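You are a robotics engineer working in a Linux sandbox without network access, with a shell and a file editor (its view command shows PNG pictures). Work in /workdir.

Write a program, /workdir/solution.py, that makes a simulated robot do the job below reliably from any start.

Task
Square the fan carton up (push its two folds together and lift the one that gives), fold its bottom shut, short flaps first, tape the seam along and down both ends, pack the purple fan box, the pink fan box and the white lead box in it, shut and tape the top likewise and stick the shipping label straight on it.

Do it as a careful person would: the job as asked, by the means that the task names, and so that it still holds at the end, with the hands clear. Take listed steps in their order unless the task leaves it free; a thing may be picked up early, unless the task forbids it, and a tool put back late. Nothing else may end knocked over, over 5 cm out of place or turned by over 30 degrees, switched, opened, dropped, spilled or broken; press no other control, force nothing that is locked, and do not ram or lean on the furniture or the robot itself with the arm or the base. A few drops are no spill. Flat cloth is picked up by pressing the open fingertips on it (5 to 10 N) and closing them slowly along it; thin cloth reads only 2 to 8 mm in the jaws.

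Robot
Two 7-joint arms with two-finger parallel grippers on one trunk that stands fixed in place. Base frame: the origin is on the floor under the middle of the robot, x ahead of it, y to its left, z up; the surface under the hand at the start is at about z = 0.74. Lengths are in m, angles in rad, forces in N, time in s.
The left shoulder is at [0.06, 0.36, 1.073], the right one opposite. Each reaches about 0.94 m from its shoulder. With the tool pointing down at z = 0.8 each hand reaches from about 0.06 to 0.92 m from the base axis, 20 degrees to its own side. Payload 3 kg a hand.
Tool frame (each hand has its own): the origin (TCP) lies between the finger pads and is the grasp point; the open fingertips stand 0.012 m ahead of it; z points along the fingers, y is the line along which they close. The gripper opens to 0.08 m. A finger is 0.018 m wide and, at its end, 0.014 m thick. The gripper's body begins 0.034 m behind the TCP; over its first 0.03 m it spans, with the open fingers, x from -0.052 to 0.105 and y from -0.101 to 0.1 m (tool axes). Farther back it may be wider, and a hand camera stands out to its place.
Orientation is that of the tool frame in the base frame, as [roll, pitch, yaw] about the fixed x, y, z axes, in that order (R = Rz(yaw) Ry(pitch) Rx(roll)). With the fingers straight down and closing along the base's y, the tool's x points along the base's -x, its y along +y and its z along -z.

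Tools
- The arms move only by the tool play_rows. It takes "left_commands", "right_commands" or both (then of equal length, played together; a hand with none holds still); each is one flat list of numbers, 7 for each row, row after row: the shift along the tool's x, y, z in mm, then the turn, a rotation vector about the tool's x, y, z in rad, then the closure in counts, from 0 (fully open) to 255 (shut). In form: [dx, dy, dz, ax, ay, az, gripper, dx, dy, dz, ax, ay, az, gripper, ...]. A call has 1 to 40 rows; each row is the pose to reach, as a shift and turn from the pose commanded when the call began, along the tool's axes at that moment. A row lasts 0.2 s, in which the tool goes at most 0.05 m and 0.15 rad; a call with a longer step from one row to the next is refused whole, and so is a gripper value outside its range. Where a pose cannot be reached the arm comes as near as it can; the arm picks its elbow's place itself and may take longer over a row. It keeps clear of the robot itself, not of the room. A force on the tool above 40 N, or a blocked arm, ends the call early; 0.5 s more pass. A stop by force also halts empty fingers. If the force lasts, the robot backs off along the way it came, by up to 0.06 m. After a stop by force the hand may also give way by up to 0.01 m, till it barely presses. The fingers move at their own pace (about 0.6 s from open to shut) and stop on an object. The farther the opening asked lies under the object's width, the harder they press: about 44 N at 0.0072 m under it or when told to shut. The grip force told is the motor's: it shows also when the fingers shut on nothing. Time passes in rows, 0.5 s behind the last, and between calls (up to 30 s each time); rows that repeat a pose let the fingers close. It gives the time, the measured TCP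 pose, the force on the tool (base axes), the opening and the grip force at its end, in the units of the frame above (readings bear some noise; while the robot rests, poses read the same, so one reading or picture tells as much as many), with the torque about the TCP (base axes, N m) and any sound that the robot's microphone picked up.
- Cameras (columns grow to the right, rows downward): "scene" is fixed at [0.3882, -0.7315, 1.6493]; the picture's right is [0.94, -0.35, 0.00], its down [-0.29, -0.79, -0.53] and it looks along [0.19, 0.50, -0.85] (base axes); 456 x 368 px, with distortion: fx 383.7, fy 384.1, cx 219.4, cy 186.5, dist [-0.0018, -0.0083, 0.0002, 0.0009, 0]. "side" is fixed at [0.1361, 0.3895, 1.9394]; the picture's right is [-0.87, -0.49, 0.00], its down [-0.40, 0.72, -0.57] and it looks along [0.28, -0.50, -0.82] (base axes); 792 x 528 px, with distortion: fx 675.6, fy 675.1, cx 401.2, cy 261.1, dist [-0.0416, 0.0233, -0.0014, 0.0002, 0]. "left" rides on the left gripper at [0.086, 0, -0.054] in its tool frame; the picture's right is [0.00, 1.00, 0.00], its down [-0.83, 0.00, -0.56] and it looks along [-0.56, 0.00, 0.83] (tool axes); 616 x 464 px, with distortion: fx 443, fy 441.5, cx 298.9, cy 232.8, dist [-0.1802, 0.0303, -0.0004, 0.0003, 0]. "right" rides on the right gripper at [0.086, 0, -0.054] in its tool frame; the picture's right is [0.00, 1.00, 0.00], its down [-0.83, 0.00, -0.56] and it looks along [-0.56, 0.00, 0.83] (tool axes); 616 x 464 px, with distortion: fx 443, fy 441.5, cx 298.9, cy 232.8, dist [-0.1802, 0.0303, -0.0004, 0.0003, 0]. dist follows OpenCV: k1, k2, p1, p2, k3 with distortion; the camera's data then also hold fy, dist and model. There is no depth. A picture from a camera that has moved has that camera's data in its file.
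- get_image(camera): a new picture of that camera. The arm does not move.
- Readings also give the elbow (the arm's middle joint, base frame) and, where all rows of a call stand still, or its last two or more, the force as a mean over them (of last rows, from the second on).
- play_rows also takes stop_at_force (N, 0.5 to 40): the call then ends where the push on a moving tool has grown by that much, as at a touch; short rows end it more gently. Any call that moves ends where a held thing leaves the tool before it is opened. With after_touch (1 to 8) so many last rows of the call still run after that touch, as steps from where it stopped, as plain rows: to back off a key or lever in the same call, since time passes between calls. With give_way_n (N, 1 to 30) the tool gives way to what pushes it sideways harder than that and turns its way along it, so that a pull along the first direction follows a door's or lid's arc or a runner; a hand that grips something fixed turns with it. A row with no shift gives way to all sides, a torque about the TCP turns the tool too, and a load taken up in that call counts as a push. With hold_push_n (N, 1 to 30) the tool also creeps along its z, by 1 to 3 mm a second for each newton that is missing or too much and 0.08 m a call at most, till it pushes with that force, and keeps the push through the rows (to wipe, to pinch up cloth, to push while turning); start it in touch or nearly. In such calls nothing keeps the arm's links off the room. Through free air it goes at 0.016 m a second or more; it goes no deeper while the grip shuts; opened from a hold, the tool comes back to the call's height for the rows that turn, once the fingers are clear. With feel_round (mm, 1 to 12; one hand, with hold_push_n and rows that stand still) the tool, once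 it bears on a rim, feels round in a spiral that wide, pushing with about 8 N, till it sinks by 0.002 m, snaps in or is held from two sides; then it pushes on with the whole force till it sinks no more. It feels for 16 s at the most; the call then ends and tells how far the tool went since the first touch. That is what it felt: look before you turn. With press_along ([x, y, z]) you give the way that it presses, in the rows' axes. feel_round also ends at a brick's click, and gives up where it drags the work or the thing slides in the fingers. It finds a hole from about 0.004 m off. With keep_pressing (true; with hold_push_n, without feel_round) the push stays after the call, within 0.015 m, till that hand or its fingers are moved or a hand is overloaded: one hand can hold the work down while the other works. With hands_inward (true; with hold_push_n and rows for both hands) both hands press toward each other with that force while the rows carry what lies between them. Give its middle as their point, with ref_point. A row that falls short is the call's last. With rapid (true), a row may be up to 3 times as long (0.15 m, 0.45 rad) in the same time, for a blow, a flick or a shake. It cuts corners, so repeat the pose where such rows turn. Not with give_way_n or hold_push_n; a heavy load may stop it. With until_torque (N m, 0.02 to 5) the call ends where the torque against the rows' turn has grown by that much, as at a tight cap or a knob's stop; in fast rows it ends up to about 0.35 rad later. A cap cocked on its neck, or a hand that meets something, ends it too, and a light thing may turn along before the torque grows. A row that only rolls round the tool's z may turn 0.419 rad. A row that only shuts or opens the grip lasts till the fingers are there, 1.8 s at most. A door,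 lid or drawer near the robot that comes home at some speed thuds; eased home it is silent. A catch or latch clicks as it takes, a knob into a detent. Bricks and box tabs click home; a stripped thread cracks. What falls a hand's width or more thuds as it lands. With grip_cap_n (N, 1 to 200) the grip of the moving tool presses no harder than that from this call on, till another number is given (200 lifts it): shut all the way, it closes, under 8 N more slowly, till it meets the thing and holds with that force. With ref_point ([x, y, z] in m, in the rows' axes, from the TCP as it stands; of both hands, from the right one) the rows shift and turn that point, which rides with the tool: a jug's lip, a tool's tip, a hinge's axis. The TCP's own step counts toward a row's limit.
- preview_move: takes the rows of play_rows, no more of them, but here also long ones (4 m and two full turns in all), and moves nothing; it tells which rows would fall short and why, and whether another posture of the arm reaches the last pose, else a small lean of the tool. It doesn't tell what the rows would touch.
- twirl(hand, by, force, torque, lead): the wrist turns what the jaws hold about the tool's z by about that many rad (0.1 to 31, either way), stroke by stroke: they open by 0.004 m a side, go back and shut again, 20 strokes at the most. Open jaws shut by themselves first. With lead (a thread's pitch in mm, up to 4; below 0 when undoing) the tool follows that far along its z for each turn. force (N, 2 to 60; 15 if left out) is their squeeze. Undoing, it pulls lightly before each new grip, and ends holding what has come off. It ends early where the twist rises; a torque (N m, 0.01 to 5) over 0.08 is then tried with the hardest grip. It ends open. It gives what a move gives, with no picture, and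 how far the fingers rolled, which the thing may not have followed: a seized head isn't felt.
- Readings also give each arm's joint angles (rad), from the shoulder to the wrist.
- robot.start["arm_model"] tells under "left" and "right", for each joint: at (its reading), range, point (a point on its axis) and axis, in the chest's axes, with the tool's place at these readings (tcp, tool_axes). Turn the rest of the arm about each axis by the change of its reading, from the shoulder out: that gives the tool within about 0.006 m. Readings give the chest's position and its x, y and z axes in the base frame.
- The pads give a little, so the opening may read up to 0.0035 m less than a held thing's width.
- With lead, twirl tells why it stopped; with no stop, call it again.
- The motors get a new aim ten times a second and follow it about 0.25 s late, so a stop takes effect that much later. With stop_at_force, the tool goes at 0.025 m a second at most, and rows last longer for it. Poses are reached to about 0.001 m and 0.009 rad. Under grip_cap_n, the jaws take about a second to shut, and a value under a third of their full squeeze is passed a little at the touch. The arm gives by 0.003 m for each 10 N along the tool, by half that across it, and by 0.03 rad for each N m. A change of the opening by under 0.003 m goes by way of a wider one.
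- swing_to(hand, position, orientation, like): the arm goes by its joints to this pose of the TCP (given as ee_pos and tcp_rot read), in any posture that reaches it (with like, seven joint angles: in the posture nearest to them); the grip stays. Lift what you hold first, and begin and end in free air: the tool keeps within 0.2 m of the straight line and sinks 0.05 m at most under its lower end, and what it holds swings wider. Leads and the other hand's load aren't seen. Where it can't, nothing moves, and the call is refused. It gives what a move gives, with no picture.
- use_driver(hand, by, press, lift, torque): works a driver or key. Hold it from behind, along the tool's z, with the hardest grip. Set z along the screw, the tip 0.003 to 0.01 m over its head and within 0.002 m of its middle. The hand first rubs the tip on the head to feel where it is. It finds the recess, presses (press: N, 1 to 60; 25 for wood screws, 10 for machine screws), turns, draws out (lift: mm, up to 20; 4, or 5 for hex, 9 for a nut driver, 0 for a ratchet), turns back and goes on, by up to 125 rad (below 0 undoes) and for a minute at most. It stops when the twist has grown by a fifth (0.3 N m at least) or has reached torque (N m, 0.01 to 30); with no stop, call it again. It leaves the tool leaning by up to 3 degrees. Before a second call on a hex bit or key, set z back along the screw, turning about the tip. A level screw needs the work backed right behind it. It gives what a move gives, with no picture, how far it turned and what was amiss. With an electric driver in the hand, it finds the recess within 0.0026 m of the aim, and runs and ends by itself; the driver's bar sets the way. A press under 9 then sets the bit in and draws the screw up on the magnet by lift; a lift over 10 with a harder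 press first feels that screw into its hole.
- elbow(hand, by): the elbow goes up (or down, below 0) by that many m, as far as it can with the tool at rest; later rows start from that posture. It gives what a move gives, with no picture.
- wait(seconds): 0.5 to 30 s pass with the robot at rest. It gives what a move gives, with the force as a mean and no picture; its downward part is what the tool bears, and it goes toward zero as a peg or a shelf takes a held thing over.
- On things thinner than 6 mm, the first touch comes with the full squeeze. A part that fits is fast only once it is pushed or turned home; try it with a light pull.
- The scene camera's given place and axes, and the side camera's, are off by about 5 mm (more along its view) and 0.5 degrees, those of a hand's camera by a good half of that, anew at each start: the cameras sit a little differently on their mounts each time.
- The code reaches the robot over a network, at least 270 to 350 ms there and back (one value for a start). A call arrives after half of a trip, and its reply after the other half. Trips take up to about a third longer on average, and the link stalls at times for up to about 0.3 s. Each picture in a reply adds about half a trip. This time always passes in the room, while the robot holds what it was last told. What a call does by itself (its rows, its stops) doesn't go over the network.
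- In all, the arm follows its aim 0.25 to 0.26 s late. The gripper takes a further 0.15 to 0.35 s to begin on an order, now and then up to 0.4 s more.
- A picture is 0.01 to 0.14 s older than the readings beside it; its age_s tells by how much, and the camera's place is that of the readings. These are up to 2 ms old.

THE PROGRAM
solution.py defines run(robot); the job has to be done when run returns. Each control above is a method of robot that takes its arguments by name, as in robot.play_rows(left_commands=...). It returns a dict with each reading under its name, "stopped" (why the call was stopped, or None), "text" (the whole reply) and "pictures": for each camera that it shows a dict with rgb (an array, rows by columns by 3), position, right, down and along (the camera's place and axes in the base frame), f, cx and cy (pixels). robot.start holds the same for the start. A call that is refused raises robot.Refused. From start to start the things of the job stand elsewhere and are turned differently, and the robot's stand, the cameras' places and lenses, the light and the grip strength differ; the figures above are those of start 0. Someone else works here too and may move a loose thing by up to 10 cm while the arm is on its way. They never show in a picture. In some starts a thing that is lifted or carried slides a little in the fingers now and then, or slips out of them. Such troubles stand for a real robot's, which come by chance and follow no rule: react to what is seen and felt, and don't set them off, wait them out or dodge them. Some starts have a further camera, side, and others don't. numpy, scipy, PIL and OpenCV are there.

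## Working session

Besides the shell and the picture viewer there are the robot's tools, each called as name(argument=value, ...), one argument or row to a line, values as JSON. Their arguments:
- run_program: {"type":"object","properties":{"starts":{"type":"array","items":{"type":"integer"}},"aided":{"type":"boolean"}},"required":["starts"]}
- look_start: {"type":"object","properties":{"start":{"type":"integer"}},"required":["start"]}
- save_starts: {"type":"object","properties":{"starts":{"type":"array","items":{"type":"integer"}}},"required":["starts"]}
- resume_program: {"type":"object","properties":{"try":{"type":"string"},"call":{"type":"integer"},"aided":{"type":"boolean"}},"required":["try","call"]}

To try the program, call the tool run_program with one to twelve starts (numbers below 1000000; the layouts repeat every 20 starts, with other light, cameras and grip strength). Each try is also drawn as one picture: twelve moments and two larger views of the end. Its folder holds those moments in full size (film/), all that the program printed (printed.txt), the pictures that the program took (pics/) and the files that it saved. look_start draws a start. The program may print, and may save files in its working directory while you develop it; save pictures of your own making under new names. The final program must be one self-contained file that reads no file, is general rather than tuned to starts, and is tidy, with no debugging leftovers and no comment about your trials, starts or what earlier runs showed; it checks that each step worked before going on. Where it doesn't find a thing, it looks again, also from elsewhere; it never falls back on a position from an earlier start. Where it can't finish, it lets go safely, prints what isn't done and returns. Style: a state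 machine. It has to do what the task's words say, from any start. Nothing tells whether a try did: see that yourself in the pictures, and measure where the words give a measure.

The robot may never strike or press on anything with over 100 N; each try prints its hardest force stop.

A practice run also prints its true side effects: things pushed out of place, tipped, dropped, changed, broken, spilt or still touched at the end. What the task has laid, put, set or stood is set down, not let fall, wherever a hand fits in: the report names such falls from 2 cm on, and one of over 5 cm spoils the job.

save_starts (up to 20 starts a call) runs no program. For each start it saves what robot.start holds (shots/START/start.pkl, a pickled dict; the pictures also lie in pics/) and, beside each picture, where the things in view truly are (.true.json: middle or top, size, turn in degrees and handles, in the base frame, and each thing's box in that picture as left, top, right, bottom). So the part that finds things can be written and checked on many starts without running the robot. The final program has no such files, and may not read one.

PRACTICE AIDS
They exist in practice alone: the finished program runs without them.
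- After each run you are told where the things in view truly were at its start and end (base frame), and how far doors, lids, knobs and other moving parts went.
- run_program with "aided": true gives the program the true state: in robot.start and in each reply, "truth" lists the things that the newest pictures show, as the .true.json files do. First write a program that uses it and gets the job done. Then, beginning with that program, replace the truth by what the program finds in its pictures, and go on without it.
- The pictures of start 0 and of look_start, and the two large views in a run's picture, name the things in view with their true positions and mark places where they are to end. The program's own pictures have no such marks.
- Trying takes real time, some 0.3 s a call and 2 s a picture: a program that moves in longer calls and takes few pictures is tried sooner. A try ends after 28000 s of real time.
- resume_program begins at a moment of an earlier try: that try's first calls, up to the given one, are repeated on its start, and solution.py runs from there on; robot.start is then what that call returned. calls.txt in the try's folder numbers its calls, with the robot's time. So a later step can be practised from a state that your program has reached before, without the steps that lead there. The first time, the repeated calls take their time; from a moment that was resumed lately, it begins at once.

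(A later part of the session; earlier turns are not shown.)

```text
truly, parts that move: fan carton back top flap turns from 90 (shut) to 0 (open) degrees: 0 at the start, -11.8 to 7.4 on the way, -1.6 at the end; fan carton front top flap turns from 90 (shut) to 0 (open) degrees: 0 at the start, -1.7 to 9.7 on the way, 2.7 at the end; fan carton left top flap turns from 90 (shut) to 0 (open) degrees: 0 at the start, 0 to 0.3 on the way, 0.1 at the end; fan carton back wall turns from 90 (shut) to 0 (open) degrees: 178 at the start, 45 to 178 on the way, 91.9 at the end; fan carton left wall turns from 90 (shut) to 0 (open) degrees: 2 at the start, 2 to 135 on the way, 88.1 at the end; fan carton right wall turns from 90 (shut) to 0 (open) degrees: 2 at the start, 2 to 135 on the way, 88.1 at the end; fan carton right bottom flap turns from 90 (shut) to 0 (open) degrees: -0 at the start, -0 to 98.1 on the way, 89.9 at the end; fan carton back bottom flap turns from 90 (shut) to 0 (open) degrees: 0 at the start, -29.5 to 90.2 on the way, 89.9 at the end
#43   stand_up failed: nothing to press on for: left and right
#141   fold_long failed: a move was cut short: stopped in row 6 (right hand): the force on the tool passed its limit at 48 N (the readings are from after the stop); the commanded pose is now the measured one
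#191    pivot -1.1
#260    taped True
#266   turn_over failed: the carton is not clamped
#282   turn_over failed: the carton is not clamped
#298   turn_over failed: the carton is not clamped
#314   turn_over failed: the carton is not clamped
#328 Not done: pack the purple box; pack the pink box; pack the white box; shut and tape the top; stick the label on.

start 61: the program ran to its end; ended at 656 s after 289 calls; force stops 0; side effects: none; picture: runs/049_start61/film.png
truly, at the start (base frame, m): fan carton middle [0.39, -0.078, 0.742], turned -78.0 degrees; purple fan box middle [0.338, 0.208, 0.778], turned -99.0 degrees; fan carton inside top [0.346, -0.087, 0.844], turned -78.0 degrees; pink fan box middle [0.422, 0.315, 0.778], turned -102.0 degrees; white lead box middle [0.312, 0.112, 0.76], turned -103.0 degrees; shipping label middle [0.54, 0.139, 0.815], turned -84.0 degrees; leaflet middle [0.73, -0.244, 0.873], turned -87.0 degrees; label feeder middle [0.566, 0.142, 0.777], turned -84.0 degrees; fan carton back top flap middle [0.531, -0.252, 0.753], turned to 0.0 degrees (shut 90.0, open 0.0); fan carton left top flap middle [0.481, -0.038, 0.749], turned to 0.0 degrees (shut 90.0, open 0.0); fan carton front top flap middle [0.489, -0.057, 0.742], turned to 0.0 degrees (shut 90.0, open 0.0); red scrap tray middle [0.498, 0.475, 0.755], turned -90.0 degrees; fan carton back wall middle [0.432, -0.274, 0.753], turned to 178.0 degrees (shut 90.0, open 0.0); fan carton left wall middle [0.386, -0.058, 0.749], turned to 2.0 degrees (shut 90.0, open 0.0); new impeller middle [0.373, 0.515, 0.752], turned -90.0 degrees
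truly, at the end (base frame, m): fan carton middle [0.337, -0.006, 0.891], turned -116.0 degrees; purple fan box middle [0.338, 0.208, 0.778], turned -99.0 degrees; fan carton inside top [0.429, -0.05, 0.936], turned -116.0 degrees; pink fan box middle [0.422, 0.315, 0.778], turned -102.0 degrees; white lead box middle [0.312, 0.112, 0.76], turned -103.0 degrees; shipping label middle [0.54, 0.139, 0.815], turned -84.0 degrees; fan carton left wall middle [0.481, 0.057, 0.891], turned to 88.2 degrees (shut 90.0, open 0.0); fan carton left bottom flap middle [0.458, 0.012, 0.938], turned to 89.9 degrees (shut 90.0, open 0.0); fan carton front bottom flap middle [0.383, -0.028, 0.942], turned to 90.1 degrees (shut 90.0, open 0.0); label feeder middle [0.566, 0.142, 0.777], turned -84.0 degrees; fan carton left top flap middle [0.481, 0.057, 0.794], turned to -0.0 degrees (shut 90.0, open 0.0); red tape gun middle [0.388, -0.473, 0.769], turned 16.0 degrees; red scrap tray middle [0.498, 0.475, 0.755], turned -90.0 degrees; fan carton back bottom flap middle [0.472, -0.078, 0.942], turned to 89.9 degrees (shut 90.0, open 0.0); fan carton right bottom flap middle [0.398, -0.117, 0.938], turned to 89.9 degrees (shut 90.0, open 0.0); fan carton right wall middle [0.375, -0.162, 0.891], turned to 88.2 degrees (shut 90.0, open 0.0)
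truly, parts that move: fan carton back top flap turns from 90 (shut) to 0 (open) degrees: 0 at the start, -0.6 to 6.3 on the way, 0.7 at the end; fan carton left top flap turns from 90 (shut) to 0 (open) degrees: 0 at the start, 0 to 0 on the way, -0 at the end; fan carton front top flap turns from 90 (shut) to 0 (open) degrees: 0 at the start, -0.4 to 5.7 on the way, 2.5 at the end; fan carton back wall turns from 90 (shut) to 0 (open) degrees: 178 at the start, 45 to 178 on the way, 91.8 at the end; fan carton left wall turns from 90 (shut) to 0 (open) degrees: 2 at the start, 2 to 135 on the way, 88.2 at the end; fan carton back bottom flap turns from 90 (shut) to 0 (open) degrees: 0 at the start, -18.6 to 90.2 on the way, 89.9 at the end; fan carton right wall turns from 90 (shut) to 0 (open) degrees: 2 at the start, 2 to 135 on the way, 88.2 at the end; fan carton right top flap turns from 90 (shut) to 0 (open) degrees: -0 at the start, -0 to -0 on the way, 0 at the end
#147    pivot -0.7
#221    taped True
#227   turn_over failed: the carton is not clamped
#243   turn_over failed: the carton is not clamped
#259   turn_over failed: the carton is not clamped
#275   turn_over failed: the carton is not clamped
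#289 Not done: pack the purple box; pack the pink box; pack the white box; shut and tape the top; stick the label on.

start 64: the program ran to its end; ended at 611 s after 272 calls; force stops 1, the hardest at 44 N; side effects: none; picture: runs/049_start64/film.png
truly, at the start (base frame, m): purple fan box middle [0.404, 0.074, 0.778], turned -90.0 degrees; fan carton inside top [0.403, -0.12, 0.843], turned -90.0 degrees; pink fan box middle [0.361, 0.295, 0.778], turned -160.0 degrees; white lead box middle [0.529, 0.243, 0.76], turned -3.0 degrees; shipping label middle [0.568, 0.11, 0.815], turned -90.0 degrees; leaflet middle [0.787, -0.24, 0.873], turned -90.0 degrees; fan carton left top flap middle [0.545, -0.1, 0.749], turned to 0.0 degrees (shut 90.0, open 0.0); fan carton front top flap middle [0.549, -0.12, 0.742], turned to 0.0 degrees (shut 90.0, open 0.0); fan carton back top flap middle [0.549, -0.32, 0.753], turned to 0.0 degrees (shut 90.0, open 0.0); fan carton right top flap middle [0.545, -0.34, 0.745], turned to -0.0 degrees (shut 90.0, open 0.0); fan carton left wall middle [0.448, -0.1, 0.749], turned to 2.0 degrees (shut 90.0, open 0.0); red scrap tray middle [0.548, 0.425, 0.755], turned -90.0 degrees; fan carton back wall middle [0.448, -0.32, 0.753], turned to 178.0 degrees (shut 90.0, open 0.0); label feeder middle [0.594, 0.11, 0.777], turned -90.0 degrees; fan carton right wall middle [0.448, -0.34, 0.745], turned to 2.0 degrees (shut 90.0, open 0.0); new impeller middle [0.423, 0.465, 0.752], turned -90.0 degrees
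truly, at the end (base frame, m): fan carton middle [0.4, -0.043, 0.891], turned -136.0 degrees; purple fan box middle [0.404, 0.074, 0.778], turned -90.0 degrees; fan carton inside top [0.471, -0.116, 0.936], turned -136.0 degrees; pink fan box middle [0.361, 0.295, 0.778], turned -160.0 degrees; white lead box middle [0.529, 0.243, 0.76], turned -3.0 degrees; shipping label middle [0.568, 0.11, 0.815], turned -90.0 degrees; fan carton right bottom flap middle [0.419, -0.168, 0.938], turned to 89.9 degrees (shut 90.0, open 0.0); fan carton back bottom flap middle [0.504, -0.155, 0.942], turned to 89.9 degrees (shut 90.0, open 0.0); fan carton back wall middle [0.539, -0.192, 0.891], turned to 91.4 degrees (shut 90.0, open 0.0); fan carton right wall middle [0.382, -0.202, 0.891], turned to 88.6 degrees (shut 90.0, open 0.0); red scrap tray middle [0.548, 0.425, 0.755], turned -90.0 degrees; new impeller middle [0.423, 0.465, 0.752], turned -90.0 degrees; fan carton left bottom flap middle [0.52, -0.067, 0.938], turned to 89.9 degrees (shut 90.0, open 0.0); fan carton left wall middle [0.557, -0.032, 0.891], turned to 88.6 degrees (shut 90.0, open 0.0); label feeder middle [0.594, 0.11, 0.777], turned -90.0 degrees; red tape gun middle [0.457, -0.561, 0.769], turned 10.0 degrees
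truly, parts that move: fan carton left top flap turns from 90 (shut) to 0 (open) degrees: 0 at the start, 0 to 0 on the way, 0 at the end; fan carton front top flap turns from 90 (shut) to 0 (open) degrees: 0 at the start, 0 to 3.5 on the way, 1.7 at the end; fan carton back top flap turns from 90 (shut) to 0 (open) degrees: 0 at the start, -1.4 to 6.1 on the way, 0.9 at the end; fan carton right top flap turns from 90 (shut) to 0 (open) degrees: -0 at the start, -0 to -0 on the way, -0 at the end; fan carton left wall turns from 90 (shut) to 0 (open) degrees: 2 at the start, 2 to 135 on the way, 88.6 at the end; fan carton back wall turns from 90 (shut) to 0 (open) degrees: 178 at the start, 45 to 178 on the way, 91.4 at the end; fan carton right wall turns from 90 (shut) to 0 (open) degrees: 2 at the start, 2 to 135 on the way, 88.6 at the end; fan carton right bottom flap turns from 90 (shut) to 0 (open) degrees: -0 at the start, -0 to 94.8 on the way, 89.9 at the end
#76   fold_long failed: a move was cut short: stopped in row 2 (right hand): the force on the tool passed its limit at 44 N (the readings are from after the stop); the commanded pose is now the measured one
#127    pivot -0.4
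#204    taped True
#210   turn_over failed: the carton is not clamped
#226   turn_over failed: the carton is not clamped
#242   turn_over failed: the carton is not clamped
#258   turn_over failed: the carton is not clamped
#272 Not done: pack the purple box; pack the pink box; pack the white box; shut and tape the top; stick the label on.

start 77: the program ran to its end; ended at 575 s after 262 calls; force stops 0; side effects: none; picture: runs/049_start77/film.png
truly, at the start (base frame, m): fan carton middle [0.695, -0.159, 0.742], turned -83.0 degrees; purple fan box middle [0.652, 0.084, 0.778], turned -91.0 degrees; fan carton inside top [0.651, -0.165, 0.843], turned -83.0 degrees; pink fan box middle [0.638, 0.205, 0.778], turned 79.0 degrees; white lead box middle [0.663, 0.016, 0.76], turned -89.0 degrees; shipping label middle [0.828, 0.038, 0.815], turned -94.0 degrees; fan carton back bottom flap middle [0.62, -0.371, 0.753], turned to 0.0 degrees (shut 90.0, open 0.0); fan carton right bottom flap middle [0.626, -0.39, 0.745], turned to -0.0 degrees (shut 90.0, open 0.0); fan carton front bottom flap middle [0.594, -0.172, 0.742], turned to 0.0 degrees (shut 90.0, open 0.0); fan carton left bottom flap middle [0.596, -0.152, 0.749], turned to 0.0 degrees (shut 90.0, open 0.0); fan carton back wall middle [0.72, -0.358, 0.753], turned to 178.0 degrees (shut 90.0, open 0.0); fan carton left wall middle [0.692, -0.14, 0.749], turned to 2.0 degrees (shut 90.0, open 0.0); fan carton back top flap middle [0.821, -0.345, 0.753], turned to 0.0 degrees (shut 90.0, open 0.0); fan carton left top flap middle [0.789, -0.127, 0.749], turned to 0.0 degrees (shut 90.0, open 0.0); fan carton front top flap middle [0.795, -0.147, 0.742], turned to 0.0 degrees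 (shut 90.0, open 0.0); label feeder middle [0.854, 0.036, 0.777], turned -94.0 degrees
truly, at the end (base frame, m): fan carton middle [0.618, -0.036, 0.891], turned -168.0 degrees; purple fan box middle [0.652, 0.084, 0.778], turned -91.0 degrees; fan carton inside top [0.639, -0.135, 0.936], turned -168.0 degrees; pink fan box middle [0.638, 0.205, 0.778], turned 79.0 degrees; white lead box middle [0.663, 0.016, 0.76], turned -89.0 degrees; shipping label middle [0.828, 0.038, 0.815], turned -94.0 degrees; fan carton back bottom flap middle [0.644, -0.186, 0.942], turned to 89.9 degrees (shut 90.0, open 0.0); fan carton right bottom flap middle [0.567, -0.152, 0.938], turned to 89.9 degrees (shut 90.0, open 0.0); fan carton back wall middle [0.654, -0.236, 0.891], turned to 91.9 degrees (shut 90.0, open 0.0); fan carton right wall middle [0.517, -0.161, 0.891], turned to 88.1 degrees (shut 90.0, open 0.0); fan carton front bottom flap middle [0.629, -0.085, 0.942], turned to 90.1 degrees (shut 90.0, open 0.0); new impeller middle [0.673, 0.415, 0.752], turned -90.0 degrees; broken impeller middle [0.593, 0.495, 0.752], turned -90.0 degrees
truly, parts that move: fan carton back bottom flap turns from 90 (shut) to 0 (open) degrees: 0 at the start, -15.6 to 90.2 on the way, 89.9 at the end; fan carton right bottom flap turns from 90 (shut) to 0 (open) degrees: -0 at the start, -0 to 95.5 on the way, 89.9 at the end; fan carton front bottom flap turns from 90 (shut) to 0 (open) degrees: 0 at the start, 0 to 90.2 on the way, 90.1 at the end; fan carton left bottom flap turns from 90 (shut) to 0 (open) degrees: 0 at the start, 0 to 97.2 on the way, 89.9 at the end; fan carton back wall turns from 90 (shut) to 0 (open) degrees: 178 at the start, 45 to 178 on the way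, 91.9 at the end; fan carton left wall turns from 90 (shut) to 0 (open) degrees: 2 at the start, 2 to 135 on the way, 88.1 at the end; fan carton back top flap turns from 90 (shut) to 0 (open) degrees: 0 at the start, -1.2 to 4.1 on the way, 0.6 at the end; fan carton left top flap turns from 90 (shut) to 0 (open) degrees: 0 at the start, 0 to 0.1 on the way, 0.1 at the end
#119    pivot -1.1
#194    taped True
#200   turn_over failed: the carton is not clamped
#216   turn_over failed: the carton is not clamped
#232   turn_over failed: the carton is not clamped
#248   turn_over failed: the carton is not clamped
#262 Not done: pack the purple box; pack the pink box; pack the white box; shut and tape the top; stick the label on.

start 28: the program ran to its end; ended at 610 s after 269 calls; force stops 0; side effects: none; picture: runs/049_start28/film.png
truly, at the start (base frame, m): fan carton middle [0.419, -0.13, 0.742], turned -81.0 degrees; purple fan box middle [0.369, 0.127, 0.778], turned -91.0 degrees; fan carton inside top [0.375, -0.137, 0.843], turned -81.0 degrees; pink fan box middle [0.464, 0.256, 0.778], turned 61.0 degrees; white lead box middle [0.411, 0.046, 0.76], turned -81.0 degrees; shipping label middle [0.631, 0.094, 0.815], turned -115.0 degrees; leaflet middle [0.806, -0.284, 0.873], turned -90.0 degrees; fan carton back top flap middle [0.549, -0.313, 0.753], turned to 0.0 degrees (shut 90.0, open 0.0); red scrap tray middle [0.548, 0.425, 0.755], turned -90.0 degrees; label feeder middle [0.654, 0.083, 0.777], turned -115.0 degrees; new impeller middle [0.423, 0.465, 0.752], turned -90.0 degrees; fan carton front top flap middle [0.519, -0.115, 0.742], turned to 0.0 degrees (shut 90.0, open 0.0); fan carton left top flap middle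 [0.512, -0.096, 0.749], turned to 0.0 degrees (shut 90.0, open 0.0); fan carton back wall middle [0.449, -0.328, 0.753], turned to 178.0 degrees (shut 90.0, open 0.0); fan carton left wall middle [0.416, -0.111, 0.749], turned to 2.0 degrees (shut 90.0, open 0.0); broken impeller middle [0.343, 0.545, 0.752], turned -90.0 degrees
truly, at the end (base frame, m): fan carton middle [0.416, -0.038, 0.891], turned -140.0 degrees; purple fan box middle [0.369, 0.127, 0.778], turned -91.0 degrees; fan carton inside top [0.481, -0.116, 0.936], turned -140.0 degrees; pink fan box middle [0.464, 0.256, 0.778], turned 61.0 degrees; white lead box middle [0.411, 0.046, 0.76], turned -81.0 degrees; shipping label middle [0.631, 0.094, 0.815], turned -115.0 degrees; fan carton back bottom flap middle [0.509, -0.16, 0.942], turned to 90.0 degrees (shut 90.0, open 0.0); fan carton right bottom flap middle [0.425, -0.165, 0.938], turned to 89.9 degrees (shut 90.0, open 0.0); fan carton back wall middle [0.541, -0.199, 0.891], turned to 91.8 degrees (shut 90.0, open 0.0); fan carton right wall middle [0.385, -0.196, 0.891], turned to 88.2 degrees (shut 90.0, open 0.0); red scrap tray middle [0.548, 0.425, 0.755], turned -90.0 degrees; new impeller middle [0.423, 0.465, 0.752], turned -90.0 degrees; red tape gun middle [0.439, -0.546, 0.769], turned 15.0 degrees; fan carton front bottom flap middle [0.448, -0.077, 0.942], turned to 90.2 degrees (shut 90.0, open 0.0); fan carton left bottom flap middle [0.533, -0.072, 0.938], turned to 89.9 degrees (shut 90.0, open 0.0); fan carton left wall middle [0.573, -0.041, 0.891], turned to 88.2 degrees (shut 90.0, open 0.0)
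truly, parts that move: fan carton back top flap turns from 90 (shut) to 0 (open) degrees: 0 at the start, 0 to 5.9 on the way, 1.4 at the end; fan carton front top flap turns from 90 (shut) to 0 (open) degrees: 0 at the start, 0 to 2.4 on the way, 1.8 at the end; fan carton left top flap turns from 90 (shut) to 0 (open) degrees: 0 at the start, 0 to 0 on the way, 0 at the end; fan carton back wall turns from 90 (shut) to 0 (open) degrees: 178 at the start, 45 to 178 on the way, 91.8 at the end; fan carton left wall turns from 90 (shut) to 0 (open) degrees: 2 at the start, 2 to 135 on the way, 88.2 at the end; fan carton back bottom flap turns from 90 (shut) to 0 (open) degrees: 0 at the start, -16.9 to 90.2 on the way, 90 at the end; fan carton right wall turns from 90 (shut) to 0 (open) degrees: 2 at the start, 2 to 135 on the way, 88.2 at the end; fan carton right top flap turns from 90 (shut) to 0 (open) degrees: -0 at the start, -0 to -0 on the way, -0 at the end
#136    pivot -1.2
#201    taped True
#207   turn_over failed: the carton is not clamped
#223   turn_over failed: the carton is not clamped
#239   turn_over failed: the carton is not clamped
#255   turn_over failed: the carton is not clamped
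#269 Not done: pack the purple box; pack the pink box; pack the white box; shut and tape the top; stick the label on.

start 20: the program ran to its end; ended at 568 s after 248 calls; force stops 0; side effects: none; picture: runs/049_start20/film.png
truly, at the start (base frame, m): fan carton middle [0.548, -0.27, 0.742], turned -90.0 degrees; purple fan box middle [0.485, -0.012, 0.778], turned -90.0 degrees; fan carton inside top [0.503, -0.27, 0.843], turned -90.0 degrees; pink fan box middle [0.553, 0.087, 0.778], turned 94.0 degrees; white lead box middle [0.498, -0.091, 0.76], turned -89.0 degrees; shipping label middle [0.668, -0.04, 0.815], turned -90.0 degrees; fan carton back wall middle [0.548, -0.47, 0.753], turned to 178.0 degrees (shut 90.0, open 0.0); fan carton back bottom flap middle [0.447, -0.47, 0.753], turned to 0.0 degrees (shut 90.0, open 0.0); fan carton right wall middle [0.548, -0.49, 0.745], turned to 2.0 degrees (shut 90.0, open 0.0); fan carton right bottom flap middle [0.451, -0.49, 0.745], turned to -0.0 degrees (shut 90.0, open 0.0); fan carton back top flap middle [0.649, -0.47, 0.753], turned to 0.0 degrees (shut 90.0, open 0.0); fan carton left wall middle [0.548, -0.25, 0.749], turned to 2.0 degrees (shut 90.0, open 0.0); fan carton right top flap middle [0.645, -0.49, 0.745], turned to -0.0 degrees (shut 90.0, open 0.0); fan carton front bottom flap middle [0.447, -0.27, 0.742], turned to 0.0 degrees (shut 90.0, open 0.0); fan carton left bottom flap middle [0.451, -0.25, 0.749], turned to 0.0 degrees (shut 90.0, open 0.0); label feeder middle [0.694, -0.04, 0.777], turned -90.0 degrees
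truly, at the end (base frame, m): fan carton middle [0.5, -0.147, 0.891], turned -154.0 degrees; purple fan box middle [0.485, -0.012, 0.778], turned -90.0 degrees; fan carton inside top [0.544, -0.239, 0.936], turned -154.0 degrees; pink fan box middle [0.553, 0.087, 0.778], turned 94.0 degrees; white lead box middle [0.498, -0.091, 0.76], turned -89.0 degrees; shipping label middle [0.668, -0.04, 0.815], turned -90.0 degrees; fan carton back bottom flap middle [0.561, -0.288, 0.942], turned to 89.9 degrees (shut 90.0, open 0.0); fan carton right bottom flap middle [0.478, -0.272, 0.938], turned to 89.9 degrees (shut 90.0, open 0.0); fan carton back wall middle [0.583, -0.333, 0.891], turned to 91.9 degrees (shut 90.0, open 0.0); new impeller middle [0.523, 0.315, 0.752], turned -90.0 degrees; fan carton right wall middle [0.432, -0.293, 0.891], turned to 88.1 degrees (shut 90.0, open 0.0); broken impeller middle [0.443, 0.395, 0.752], turned -90.0 degrees; red scrap tray middle [0.648, 0.275, 0.755], turned -90.0 degrees; fan carton front bottom flap middle [0.522, -0.193, 0.942], turned to 90.1 degrees (shut 90.0, open 0.0); fan carton left bottom flap middle [0.605, -0.208, 0.938], turned to 89.9 degrees (shut 90.0, open 0.0); red tape gun middle [0.558, -0.712, 0.769], turned 10.0 degrees
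truly, parts that move: fan carton back wall turns from 90 (shut) to 0 (open) degrees: 178 at the start, 45 to 178 on the way, 91.9 at the end; fan carton back bottom flap turns from 90 (shut) to 0 (open) degrees: 0 at the start, -13.7 to 90.2 on the way, 89.9 at the end; fan carton right wall turns from 90 (shut) to 0 (open) degrees: 2 at the start, 2 to 135 on the way, 88.1 at the end; fan carton right bottom flap turns from 90 (shut) to 0 (open) degrees: -0 at the start, -0 to 95.1 on the way, 89.9 at the end; fan carton back top flap turns from 90 (shut) to 0 (open) degrees: 0 at the start, -0.6 to 5 on the way, 1 at the end; fan carton left wall turns from 90 (shut) to 0 (open) degrees: 2 at the start, 2 to 135 on the way, 88.1 at the end; fan carton right top flap turns from 90 (shut) to 0 (open) degrees: -0 at the start, -0 to -0 on the way, -0 at the end; fan carton front bottom flap turns from 90 (shut) to 0 (open) degrees: 0 at the start, -0.4 to 90.2 on the way, 90.1 at the end
#107    pivot -1.0
#180    taped True
#186   turn_over failed: the carton is not clamped
#202   turn_over failed: the carton is not clamped
#218   turn_over failed: the carton is not clamped
#234   turn_over failed: the carton is not clamped
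#248 Not done: pack the purple box; pack the pink box; pack the white box; shut and tape the top; stick the label on.

start 27: the program ran to its end; ended at 591 s after 264 calls; force stops 0; side effects: none; picture: runs/049_start27/film.png
truly, at the start (base frame, m): fan carton middle [0.448, -0.07, 0.742], turned -90.0 degrees; purple fan box middle [0.385, 0.188, 0.778], turned -90.0 degrees; fan carton inside top [0.403, -0.07, 0.843], turned -90.0 degrees; pink fan box middle [0.343, 0.3, 0.778], turned -71.0 degrees; white lead box middle [0.398, 0.109, 0.76], turned -89.0 degrees; shipping label middle [0.568, 0.16, 0.815], turned -90.0 degrees; fan carton left top flap middle [0.545, -0.05, 0.749], turned to 0.0 degrees (shut 90.0, open 0.0); fan carton left wall middle [0.448, -0.05, 0.749], turned to 2.0 degrees (shut 90.0, open 0.0); fan carton front top flap middle [0.549, -0.07, 0.742], turned to 0.0 degrees (shut 90.0, open 0.0); fan carton back top flap middle [0.549, -0.27, 0.753], turned to 0.0 degrees (shut 90.0, open 0.0); fan carton back wall middle [0.448, -0.27, 0.753], turned to 178.0 degrees (shut 90.0, open 0.0); red scrap tray middle [0.548, 0.475, 0.755], turned -90.0 degrees; label feeder middle [0.594, 0.16, 0.777], turned -90.0 degrees; leaflet middle [0.787, -0.19, 0.873], turned -90.0 degrees; fan carton left bottom flap middle [0.351, -0.05, 0.749], turned to 0.0 degrees (shut 90.0, open 0.0); fan carton front bottom flap middle [0.347, -0.07, 0.742], turned to 0.0 degrees (shut 90.0, open 0.0)
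truly, at the end (base frame, m): fan carton middle [0.415, -0.014, 0.891], turned -139.0 degrees; purple fan box middle [0.385, 0.188, 0.778], turned -90.0 degrees; fan carton inside top [0.481, -0.091, 0.936], turned -139.0 degrees; pink fan box middle [0.343, 0.3, 0.778], turned -71.0 degrees; white lead box middle [0.398, 0.109, 0.76], turned -89.0 degrees; shipping label middle [0.568, 0.16, 0.815], turned -90.0 degrees; fan carton front bottom flap middle [0.448, -0.052, 0.942], turned to 90.1 degrees (shut 90.0, open 0.0); label feeder middle [0.594, 0.16, 0.777], turned -90.0 degrees; fan carton left bottom flap middle [0.532, -0.046, 0.938], turned to 89.9 degrees (shut 90.0, open 0.0); fan carton right bottom flap middle [0.426, -0.141, 0.938], turned to 89.9 degrees (shut 90.0, open 0.0); fan carton back bottom flap middle [0.51, -0.134, 0.942], turned to 89.9 degrees (shut 90.0, open 0.0); fan carton left wall middle [0.572, -0.014, 0.891], turned to 88.1 degrees (shut 90.0, open 0.0); fan carton back wall middle [0.543, -0.173, 0.891], turned to 91.9 degrees (shut 90.0, open 0.0); red tape gun middle [0.489, -0.514, 0.767], turned 16.0 degrees; fan carton right wall middle [0.386, -0.172, 0.891], turned to 88.1 degrees (shut 90.0, open 0.0); red scrap tray middle [0.548, 0.475, 0.755], turned -90.0 degrees
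truly, parts that move: fan carton left top flap turns from 90 (shut) to 0 (open) degrees: 0 at the start, 0 to 0.1 on the way, 0 at the end; fan carton left wall turns from 90 (shut) to 0 (open) degrees: 2 at the start, 2 to 135 on the way, 88.1 at the end; fan carton front top flap turns from 90 (shut) to 0 (open) degrees: 0 at the start, 0 to 3.5 on the way, 2.8 at the end; fan carton back top flap turns from 90 (shut) to 0 (open) degrees: 0 at the start, -0.5 to 5.6 on the way, 0.8 at the end; fan carton back wall turns from 90 (shut) to 0 (open) degrees: 178 at the start, 45 to 178 on the way, 91.9 at the end; fan carton left bottom flap turns from 90 (shut) to 0 (open) degrees: 0 at the start, 0 to 96.1 on the way, 89.9 at the end; fan carton front bottom flap turns from 90 (shut) to 0 (open) degrees: 0 at the start, -0.5 to 90.2 on the way, 90.1 at the end; fan carton back bottom flap turns from 90 (shut) to 0 (open) degrees: 0 at the start, -16.5 to 90.2 on the way, 89.9 at the end
#102   start_tape failed: a move was cut short: stopped in row 11 (right hand): the held thing left the tool; the commanded pose is now the measured one
#126    pivot -0.7
#175   return_gun failed: a move was cut short: stopped in row 8 (right hand): the held thing left the tool; the commanded pose is now the measured one
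#196    taped True
#202   turn_over failed: the carton is not clamped
#218   turn_over failed: the carton is not clamped
#234   turn_over failed: the carton is not clamped
#250   turn_over failed: the carton is not clamped
#264 Not done: pack the purple box; pack the pink box; pack the white box; shut and tape the top; stick the label on.

start 32: the program ran to its end; ended at 593 s after 261 calls; force stops 0; side effects: none; picture: runs/049_start32/film.png
truly, at the start (base frame, m): fan carton middle [0.521, -0.244, 0.742], turned -105.0 degrees; purple fan box middle [0.354, 0.019, 0.778], turned -9.0 degrees; fan carton inside top [0.477, -0.232, 0.843], turned -105.0 degrees; pink fan box middle [0.426, 0.227, 0.778], turned 111.0 degrees; white lead box middle [0.465, -0.022, 0.76], turned 140.0 degrees; shipping label middle [0.667, 0.005, 0.815], turned -90.0 degrees; label feeder middle [0.693, 0.006, 0.777], turned -90.0 degrees; fan carton left wall middle [0.526, -0.224, 0.749], turned to 2.0 degrees (shut 90.0, open 0.0); fan carton left top flap middle [0.62, -0.249, 0.749], turned to 0.0 degrees (shut 90.0, open 0.0); fan carton left bottom flap middle [0.432, -0.199, 0.749], turned to 0.0 degrees (shut 90.0, open 0.0); fan carton front top flap middle [0.618, -0.27, 0.742], turned to 0.0 degrees (shut 90.0, open 0.0); red scrap tray middle [0.598, 0.325, 0.755], turned -90.0 degrees; fan carton back wall middle [0.469, -0.437, 0.753], turned to 178.0 degrees (shut 90.0, open 0.0); fan carton back top flap middle [0.567, -0.463, 0.753], turned to 0.0 degrees (shut 90.0, open 0.0); new impeller middle [0.473, 0.365, 0.752], turned -90.0 degrees; fan carton front bottom flap middle [0.423, -0.217, 0.742], turned to 0.0 degrees (shut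 90.0, open 0.0)
truly, at the end (base frame, m): fan carton middle [0.492, -0.127, 0.891], turned -156.0 degrees; purple fan box middle [0.354, 0.019, 0.778], turned -9.0 degrees; fan carton inside top [0.532, -0.22, 0.936], turned -156.0 degrees; pink fan box middle [0.426, 0.227, 0.778], turned 111.0 degrees; white lead box middle [0.465, -0.022, 0.76], turned 140.0 degrees; shipping label middle [0.667, 0.005, 0.815], turned -90.0 degrees; fan carton back bottom flap middle [0.547, -0.27, 0.942], turned to 89.9 degrees (shut 90.0, open 0.0); fan carton right bottom flap middle [0.465, -0.251, 0.938], turned to 89.9 degrees (shut 90.0, open 0.0); fan carton back wall middle [0.567, -0.316, 0.891], turned to 91.9 degrees (shut 90.0, open 0.0); fan carton right wall middle [0.418, -0.27, 0.891], turned to 88.1 degrees (shut 90.0, open 0.0); red scrap tray middle [0.598, 0.325, 0.755], turned -90.0 degrees; fan carton front bottom flap middle [0.512, -0.173, 0.942], turned to 90.2 degrees (shut 90.0, open 0.0); fan carton left bottom flap middle [0.594, -0.192, 0.938], turned to 89.9 degrees (shut 90.0, open 0.0); broken impeller middle [0.393, 0.445, 0.752], turned -90.0 degrees; red tape gun middle [0.517, -0.666, 0.769], turned -11.0 degrees; fan carton back top flap middle [0.566, -0.314, 0.79], turned to 2.2 degrees (shut 90.0, open 0.0)
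truly, parts that move: fan carton left wall turns from 90 (shut) to 0 (open) degrees: 2 at the start, 2 to 135 on the way, 88.1 at the end; fan carton left top flap turns from 90 (shut) to 0 (open) degrees: 0 at the start, 0 to 0 on the way, 0 at the end; fan carton left bottom flap turns from 90 (shut) to 0 (open) degrees: 0 at the start, 0 to 95.3 on the way, 89.9 at the end; fan carton front top flap turns from 90 (shut) to 0 (open) degrees: 0 at the start, 0 to 2.1 on the way, 1.3 at the end; fan carton back wall turns from 90 (shut) to 0 (open) degrees: 178 at the start, 45 to 178 on the way, 91.9 at the end; fan carton back top flap turns from 90 (shut) to 0 (open) degrees: 0 at the start, 0 to 5 on the way, 2.2 at the end; fan carton front bottom flap turns from 90 (shut) to 0 (open) degrees: 0 at the start, -0.6 to 90.2 on the way, 90.2 at the end; fan carton back bottom flap turns from 90 (shut) to 0 (open) degrees: 0 at the start, -17.7 to 90.2 on the way, 89.9 at the end
#122    pivot -0.9
#193    taped True
#199   turn_over failed: the carton is not clamped
#215   turn_over failed: the carton is not clamped
#231   turn_over failed: the carton is not clamped
#247   turn_over failed: the carton is not clamped
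#261 Not done: pack the purple box; pack the pink box; pack the white box; shut and tape the top; stick the label on.

start 33: the program ran to its end; ended at 614 s after 264 calls; force stops 0; side effects: none; picture: runs/049_start33/film.png
truly, at the start (base frame, m): fan carton middle [0.468, -0.225, 0.742], turned -96.0 degrees; purple fan box middle [0.412, 0.044, 0.778], turned -96.0 degrees; fan carton inside top [0.424, -0.221, 0.843], turned -96.0 degrees; pink fan box middle [0.489, 0.155, 0.778], turned -111.0 degrees; white lead box middle [0.505, -0.042, 0.76], turned -100.0 degrees; shipping label middle [0.652, -0.024, 0.815], turned -87.0 degrees; fan carton left wall middle [0.47, -0.205, 0.749], turned to 2.0 degrees (shut 90.0, open 0.0); fan carton left top flap middle [0.567, -0.215, 0.749], turned to 0.0 degrees (shut 90.0, open 0.0); fan carton left bottom flap middle [0.373, -0.196, 0.749], turned to 0.0 degrees (shut 90.0, open 0.0); fan carton front top flap middle [0.569, -0.235, 0.742], turned to 0.0 degrees (shut 90.0, open 0.0); fan carton front bottom flap middle [0.368, -0.215, 0.742], turned to 0.0 degrees (shut 90.0, open 0.0); fan carton back wall middle [0.449, -0.424, 0.753], turned to 178.0 degrees (shut 90.0, open 0.0); label feeder middle [0.678, -0.022, 0.777], turned -87.0 degrees; fan carton back top flap middle [0.55, -0.434, 0.753], turned to 0.0 degrees (shut 90.0, open 0.0); fan carton back bottom flap middle [0.348, -0.414, 0.753], turned to 0.0 degrees (shut 90.0, open 0.0); fan carton right wall middle [0.447, -0.444, 0.745], turned to 2.0 degrees (shut 90.0, open 0.0)
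truly, at the end (base frame, m): fan carton middle [0.482, -0.15, 0.891], turned -152.0 degrees; purple fan box middle [0.412, 0.044, 0.778], turned -96.0 degrees; fan carton inside top [0.529, -0.24, 0.936], turned -152.0 degrees; pink fan box middle [0.489, 0.155, 0.778], turned -111.0 degrees; white lead box middle [0.505, -0.042, 0.76], turned -100.0 degrees; shipping label middle [0.652, -0.024, 0.815], turned -87.0 degrees; fan carton back bottom flap middle [0.547, -0.289, 0.942], turned to 89.9 degrees (shut 90.0, open 0.0); fan carton right bottom flap middle [0.464, -0.276, 0.938], turned to 89.9 degrees (shut 90.0, open 0.0); fan carton back wall middle [0.57, -0.334, 0.891], turned to 91.9 degrees (shut 90.0, open 0.0); fan carton right wall middle [0.418, -0.298, 0.891], turned to 88.1 degrees (shut 90.0, open 0.0); new impeller middle [0.473, 0.365, 0.752], turned -90.0 degrees; red scrap tray middle [0.598, 0.325, 0.755], turned -90.0 degrees; broken impeller middle [0.393, 0.445, 0.752], turned -90.0 degrees; fan carton front bottom flap middle [0.505, -0.195, 0.942], turned to 90.1 degrees (shut 90.0, open 0.0); fan carton left bottom flap middle [0.589, -0.208, 0.938], turned to 89.9 degrees (shut 90.0, open 0.0); red tape gun middle [0.572, -0.7, 0.769], turned 2.0 degrees
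truly, parts that move: fan carton left wall turns from 90 (shut) to 0 (open) degrees: 2 at the start, 2 to 135 on the way, 88.1 at the end; fan carton left top flap turns from 90 (shut) to 0 (open) degrees: 0 at the start, 0 to 0 on the way, 0 at the end; fan carton left bottom flap turns from 90 (shut) to 0 (open) degrees: 0 at the start, 0 to 95.9 on the way, 89.9 at the end; fan carton front top flap turns from 90 (shut) to 0 (open) degrees: 0 at the start, -0.1 to 7.1 on the way, 2.7 at the end; fan carton front bottom flap turns from 90 (shut) to 0 (open) degrees: 0 at the start, -0.1 to 90.2 on the way, 90.1 at the end; fan carton back wall turns from 90 (shut) to 0 (open) degrees: 178 at the start, 45 to 178 on the way, 91.9 at the end; fan carton back top flap turns from 90 (shut) to 0 (open) degrees: 0 at the start, -1.6 to 6 on the way, 0.7 at the end; fan carton back bottom flap turns from 90 (shut) to 0 (open) degrees: 0 at the start, -19.5 to 90.2 on the way, 89.9 at the end
#127    pivot 0.0
#196    taped True
#202   turn_over failed: the carton is not clamped
#218   turn_over failed: the carton is not clamped
#234   turn_over failed: the carton is not clamped
#250   turn_over failed: the carton is not clamped
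#264 Not done: pack the purple box; pack the pink box; pack the white box; shut and tape the top; stick the label on.

start 38: the program ran to its end; ended at 578 s after 256 calls; force stops 0; side effects: none; picture: runs/049_start38/film.png
truly, at the start (base frame, m): fan carton middle [0.609, -0.168, 0.742], turned -99.0 degrees; purple fan box middle [0.529, 0.094, 0.778], turned -85.0 degrees; fan carton inside top [0.565, -0.161, 0.843], turned -99.0 degrees; pink fan box middle [0.525, 0.248, 0.778], turned 111.0 degrees; white lead box middle [0.631, 0.012, 0.76], turned -84.0 degrees; shipping label middle [0.759, 0.039, 0.815], turned -107.0 degrees; fan carton back wall middle [0.579, -0.365, 0.753], turned to 178.0 degrees (shut 90.0, open 0.0); fan carton right wall middle [0.576, -0.385, 0.745], turned to 2.0 degrees (shut 90.0, open 0.0); fan carton back bottom flap middle [0.478, -0.35, 0.753], turned to 0.0 degrees (shut 90.0, open 0.0); fan carton back top flap middle [0.679, -0.381, 0.753], turned to 0.0 degrees (shut 90.0, open 0.0); fan carton right bottom flap middle [0.479, -0.37, 0.745], turned to -0.0 degrees (shut 90.0, open 0.0); fan carton right top flap middle [0.672, -0.4, 0.745], turned to -0.0 degrees (shut 90.0, open 0.0); fan carton left wall middle [0.612, -0.148, 0.749], turned to 2.0 degrees (shut 90.0, open 0.0); fan carton front bottom flap middle [0.509, -0.152, 0.742], turned to 0.0 degrees (shut 90.0, open 0.0); fan carton front top flap middle [0.709, -0.183, 0.742], turned to 0.0 degrees (shut 90.0, open 0.0); fan carton left bottom flap middle [0.516, -0.133, 0.749], turned to 0.0 degrees (shut 90.0, open 0.0)
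truly, at the end (base frame, m): fan carton middle [0.491, -0.073, 0.891], turned -149.0 degrees; purple fan box middle [0.529, 0.094, 0.778], turned -85.0 degrees; fan carton inside top [0.543, -0.161, 0.936], turned -149.0 degrees; pink fan box middle [0.525, 0.248, 0.778], turned 111.0 degrees; white lead box middle [0.631, 0.012, 0.76], turned -84.0 degrees; shipping label middle [0.759, 0.039, 0.815], turned -107.0 degrees; fan carton right bottom flap middle [0.48, -0.2, 0.938], turned to 89.9 degrees (shut 90.0, open 0.0); fan carton back bottom flap middle [0.565, -0.208, 0.942], turned to 89.9 degrees (shut 90.0, open 0.0); fan carton back wall middle [0.59, -0.251, 0.891], turned to 91.6 degrees (shut 90.0, open 0.0); fan carton right wall middle [0.436, -0.225, 0.891], turned to 88.4 degrees (shut 90.0, open 0.0); new impeller middle [0.573, 0.415, 0.752], turned -90.0 degrees; fan carton front bottom flap middle [0.517, -0.117, 0.942], turned to 90.1 degrees (shut 90.0, open 0.0); broken impeller middle [0.493, 0.495, 0.752], turned -90.0 degrees; fan carton left bottom flap middle [0.601, -0.125, 0.938], turned to 89.9 degrees (shut 90.0, open 0.0); red scrap tray middle [0.698, 0.375, 0.755], turned -90.0 degrees
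truly, parts that move: fan carton back wall turns from 90 (shut) to 0 (open) degrees: 178 at the start, 45 to 178 on the way, 91.6 at the end; fan carton right wall turns from 90 (shut) to 0 (open) degrees: 2 at the start, 2 to 135 on the way, 88.4 at the end; fan carton back bottom flap turns from 90 (shut) to 0 (open) degrees: 0 at the start, -17.7 to 90.2 on the way, 89.9 at the end; fan carton back top flap turns from 90 (shut) to 0 (open) degrees: 0 at the start, -0.1 to 4.6 on the way, 0.9 at the end; fan carton right bottom flap turns from 90 (shut) to 0 (open) degrees: -0 at the start, -0 to 94.7 on the way, 89.9 at the end; fan carton right top flap turns from 90 (shut) to 0 (open) degrees: -0 at the start, -0 to -0 on the way, -0 at the end; fan carton left wall turns from 90 (shut) to 0 (open) degrees: 2 at the start, 2 to 135 on the way, 88.4 at the end; fan carton front bottom flap turns from 90 (shut) to 0 (open) degrees: 0 at the start, -0.3 to 90.2 on the way, 90.1 at the end
#120    pivot -1.3
#167   return_gun failed: a move was cut short: stopped in row 12 (right hand): the held thing left the tool; the commanded pose is now the measured one
#188    taped True
#194   turn_over failed: the carton is not clamped
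#210   turn_over failed: the carton is not clamped
#226   turn_over failed: the carton is not clamped
#242   turn_over failed: the carton is not clamped
#256 Not done: pack the purple box; pack the pink box; pack the white box; shut and tape the top; stick the label on.
```

```bash
cd /workdir && ls && wc -l core.py things.py sight.py eyes.py job.py dev.py && python3 trace.py 049_start20 176 190 x
```

```text
__pycache__
aa.pkl
aa.py
aa2.py
aa3.py
bak
cal.py
clear.py
core.py
dev.py
dl.py
drawlay.py
exp.py
exp_diamond.py
exp_foldb.py
exp_gun.py
exp_label.py
exp_look.py
exp_old.py
exp_pry.py
exp_sq.py
exp_stand.py
extra.json
eyes.py
fake.py
fake.txt
fake_all.txt
fakejob.py
finds.py
good045.py
gunslip.py
ikfit.py
job.py
job_old.py
kin.py
lay2.py
layouts.py
lib0.py
logs.py
mk.sh
mkextra.py
mont.py
pics
roller.py
runs
scan.py
scan.txt
scan2.py
scan3.py
scan4.py
scan5.py
scan_old.txt
seam.py
shapes.py
shots
sight.py
snd.py
solution.py
start0
stations.py
su.py
t.py
t_box.py
t_cl.py
t_flat.py
t_h2.py
t_handle.py
t_hold.py
t_in.py
t_plan.py
t_seam.py
t_tape.py
t_tape2.py
t_w.py
tb.py
things.py
tp.py
trace.py
v
vc.py
vt.py
wall.py
  389 core.py
  100 things.py
  296 sight.py
  129 eyes.py
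  811 job.py
   83 dev.py
 1808 total
177 prepare(**{hand: [p] for hand, p i| R F0,0,0 g52 439,-545,1176 | bbf=90 fbf=90 lbf=90 lw=88 rbf=90 c500,-147,891/-154/90 
178 swing prepare(**{hand: [p] for hand, p i| R F-1,0,1 g52 496,-533,1174 
179 prepare(**{hand: [p] for hand, p i| R F-1,0,1 g52 711,-220,1066 
181 prepare(**together(approach, carri| L F-0,1,0 g79 462,301,1123 R F0,1,-0 g80 494,-534,1173 
182 swing prepare(**together(approach, carri| R F-0,1,1 g80 413,-424,1234 
183 swing prepare(**together(approach, carri| L F-0,0,0 g79 527,170,1183 
184 prepare(**together(approach, carri| L F-0,-0,0 g79 482,-121,1108 R F-1,-0,-1 g80 605,-357,1105 
185 move(**together(approach), speed=0| L F0,-0,0 g79 482,-122,976 R F0,-0,1 g80 604,-357,975 
186 move(*carried[0], speed=0.025, dwe| L F-1,1,0 g79 489,-138,976 R F-0,0,0 g80 595,-341,976 
187 grip(**{hand: min(gap(hand) + 0.01| L F0,0,-1 g79 489,-138,976 R F0,1,-1 g80 595,-341,976 
188 retreat(*free)| L F0,0,0 g79 481,-119,1007 R F0,0,1 g80 603,-362,1007 
189 retreat(*free)| L F1,-0,-1 g79 480,-118,1071 R F-0,1,0 g80 605,-360,1070 
190 retreat(*free)| L F-0,-0,-0 g79 528,168,1183 R F0,-1,-1 g80 414,-425,1235 
```

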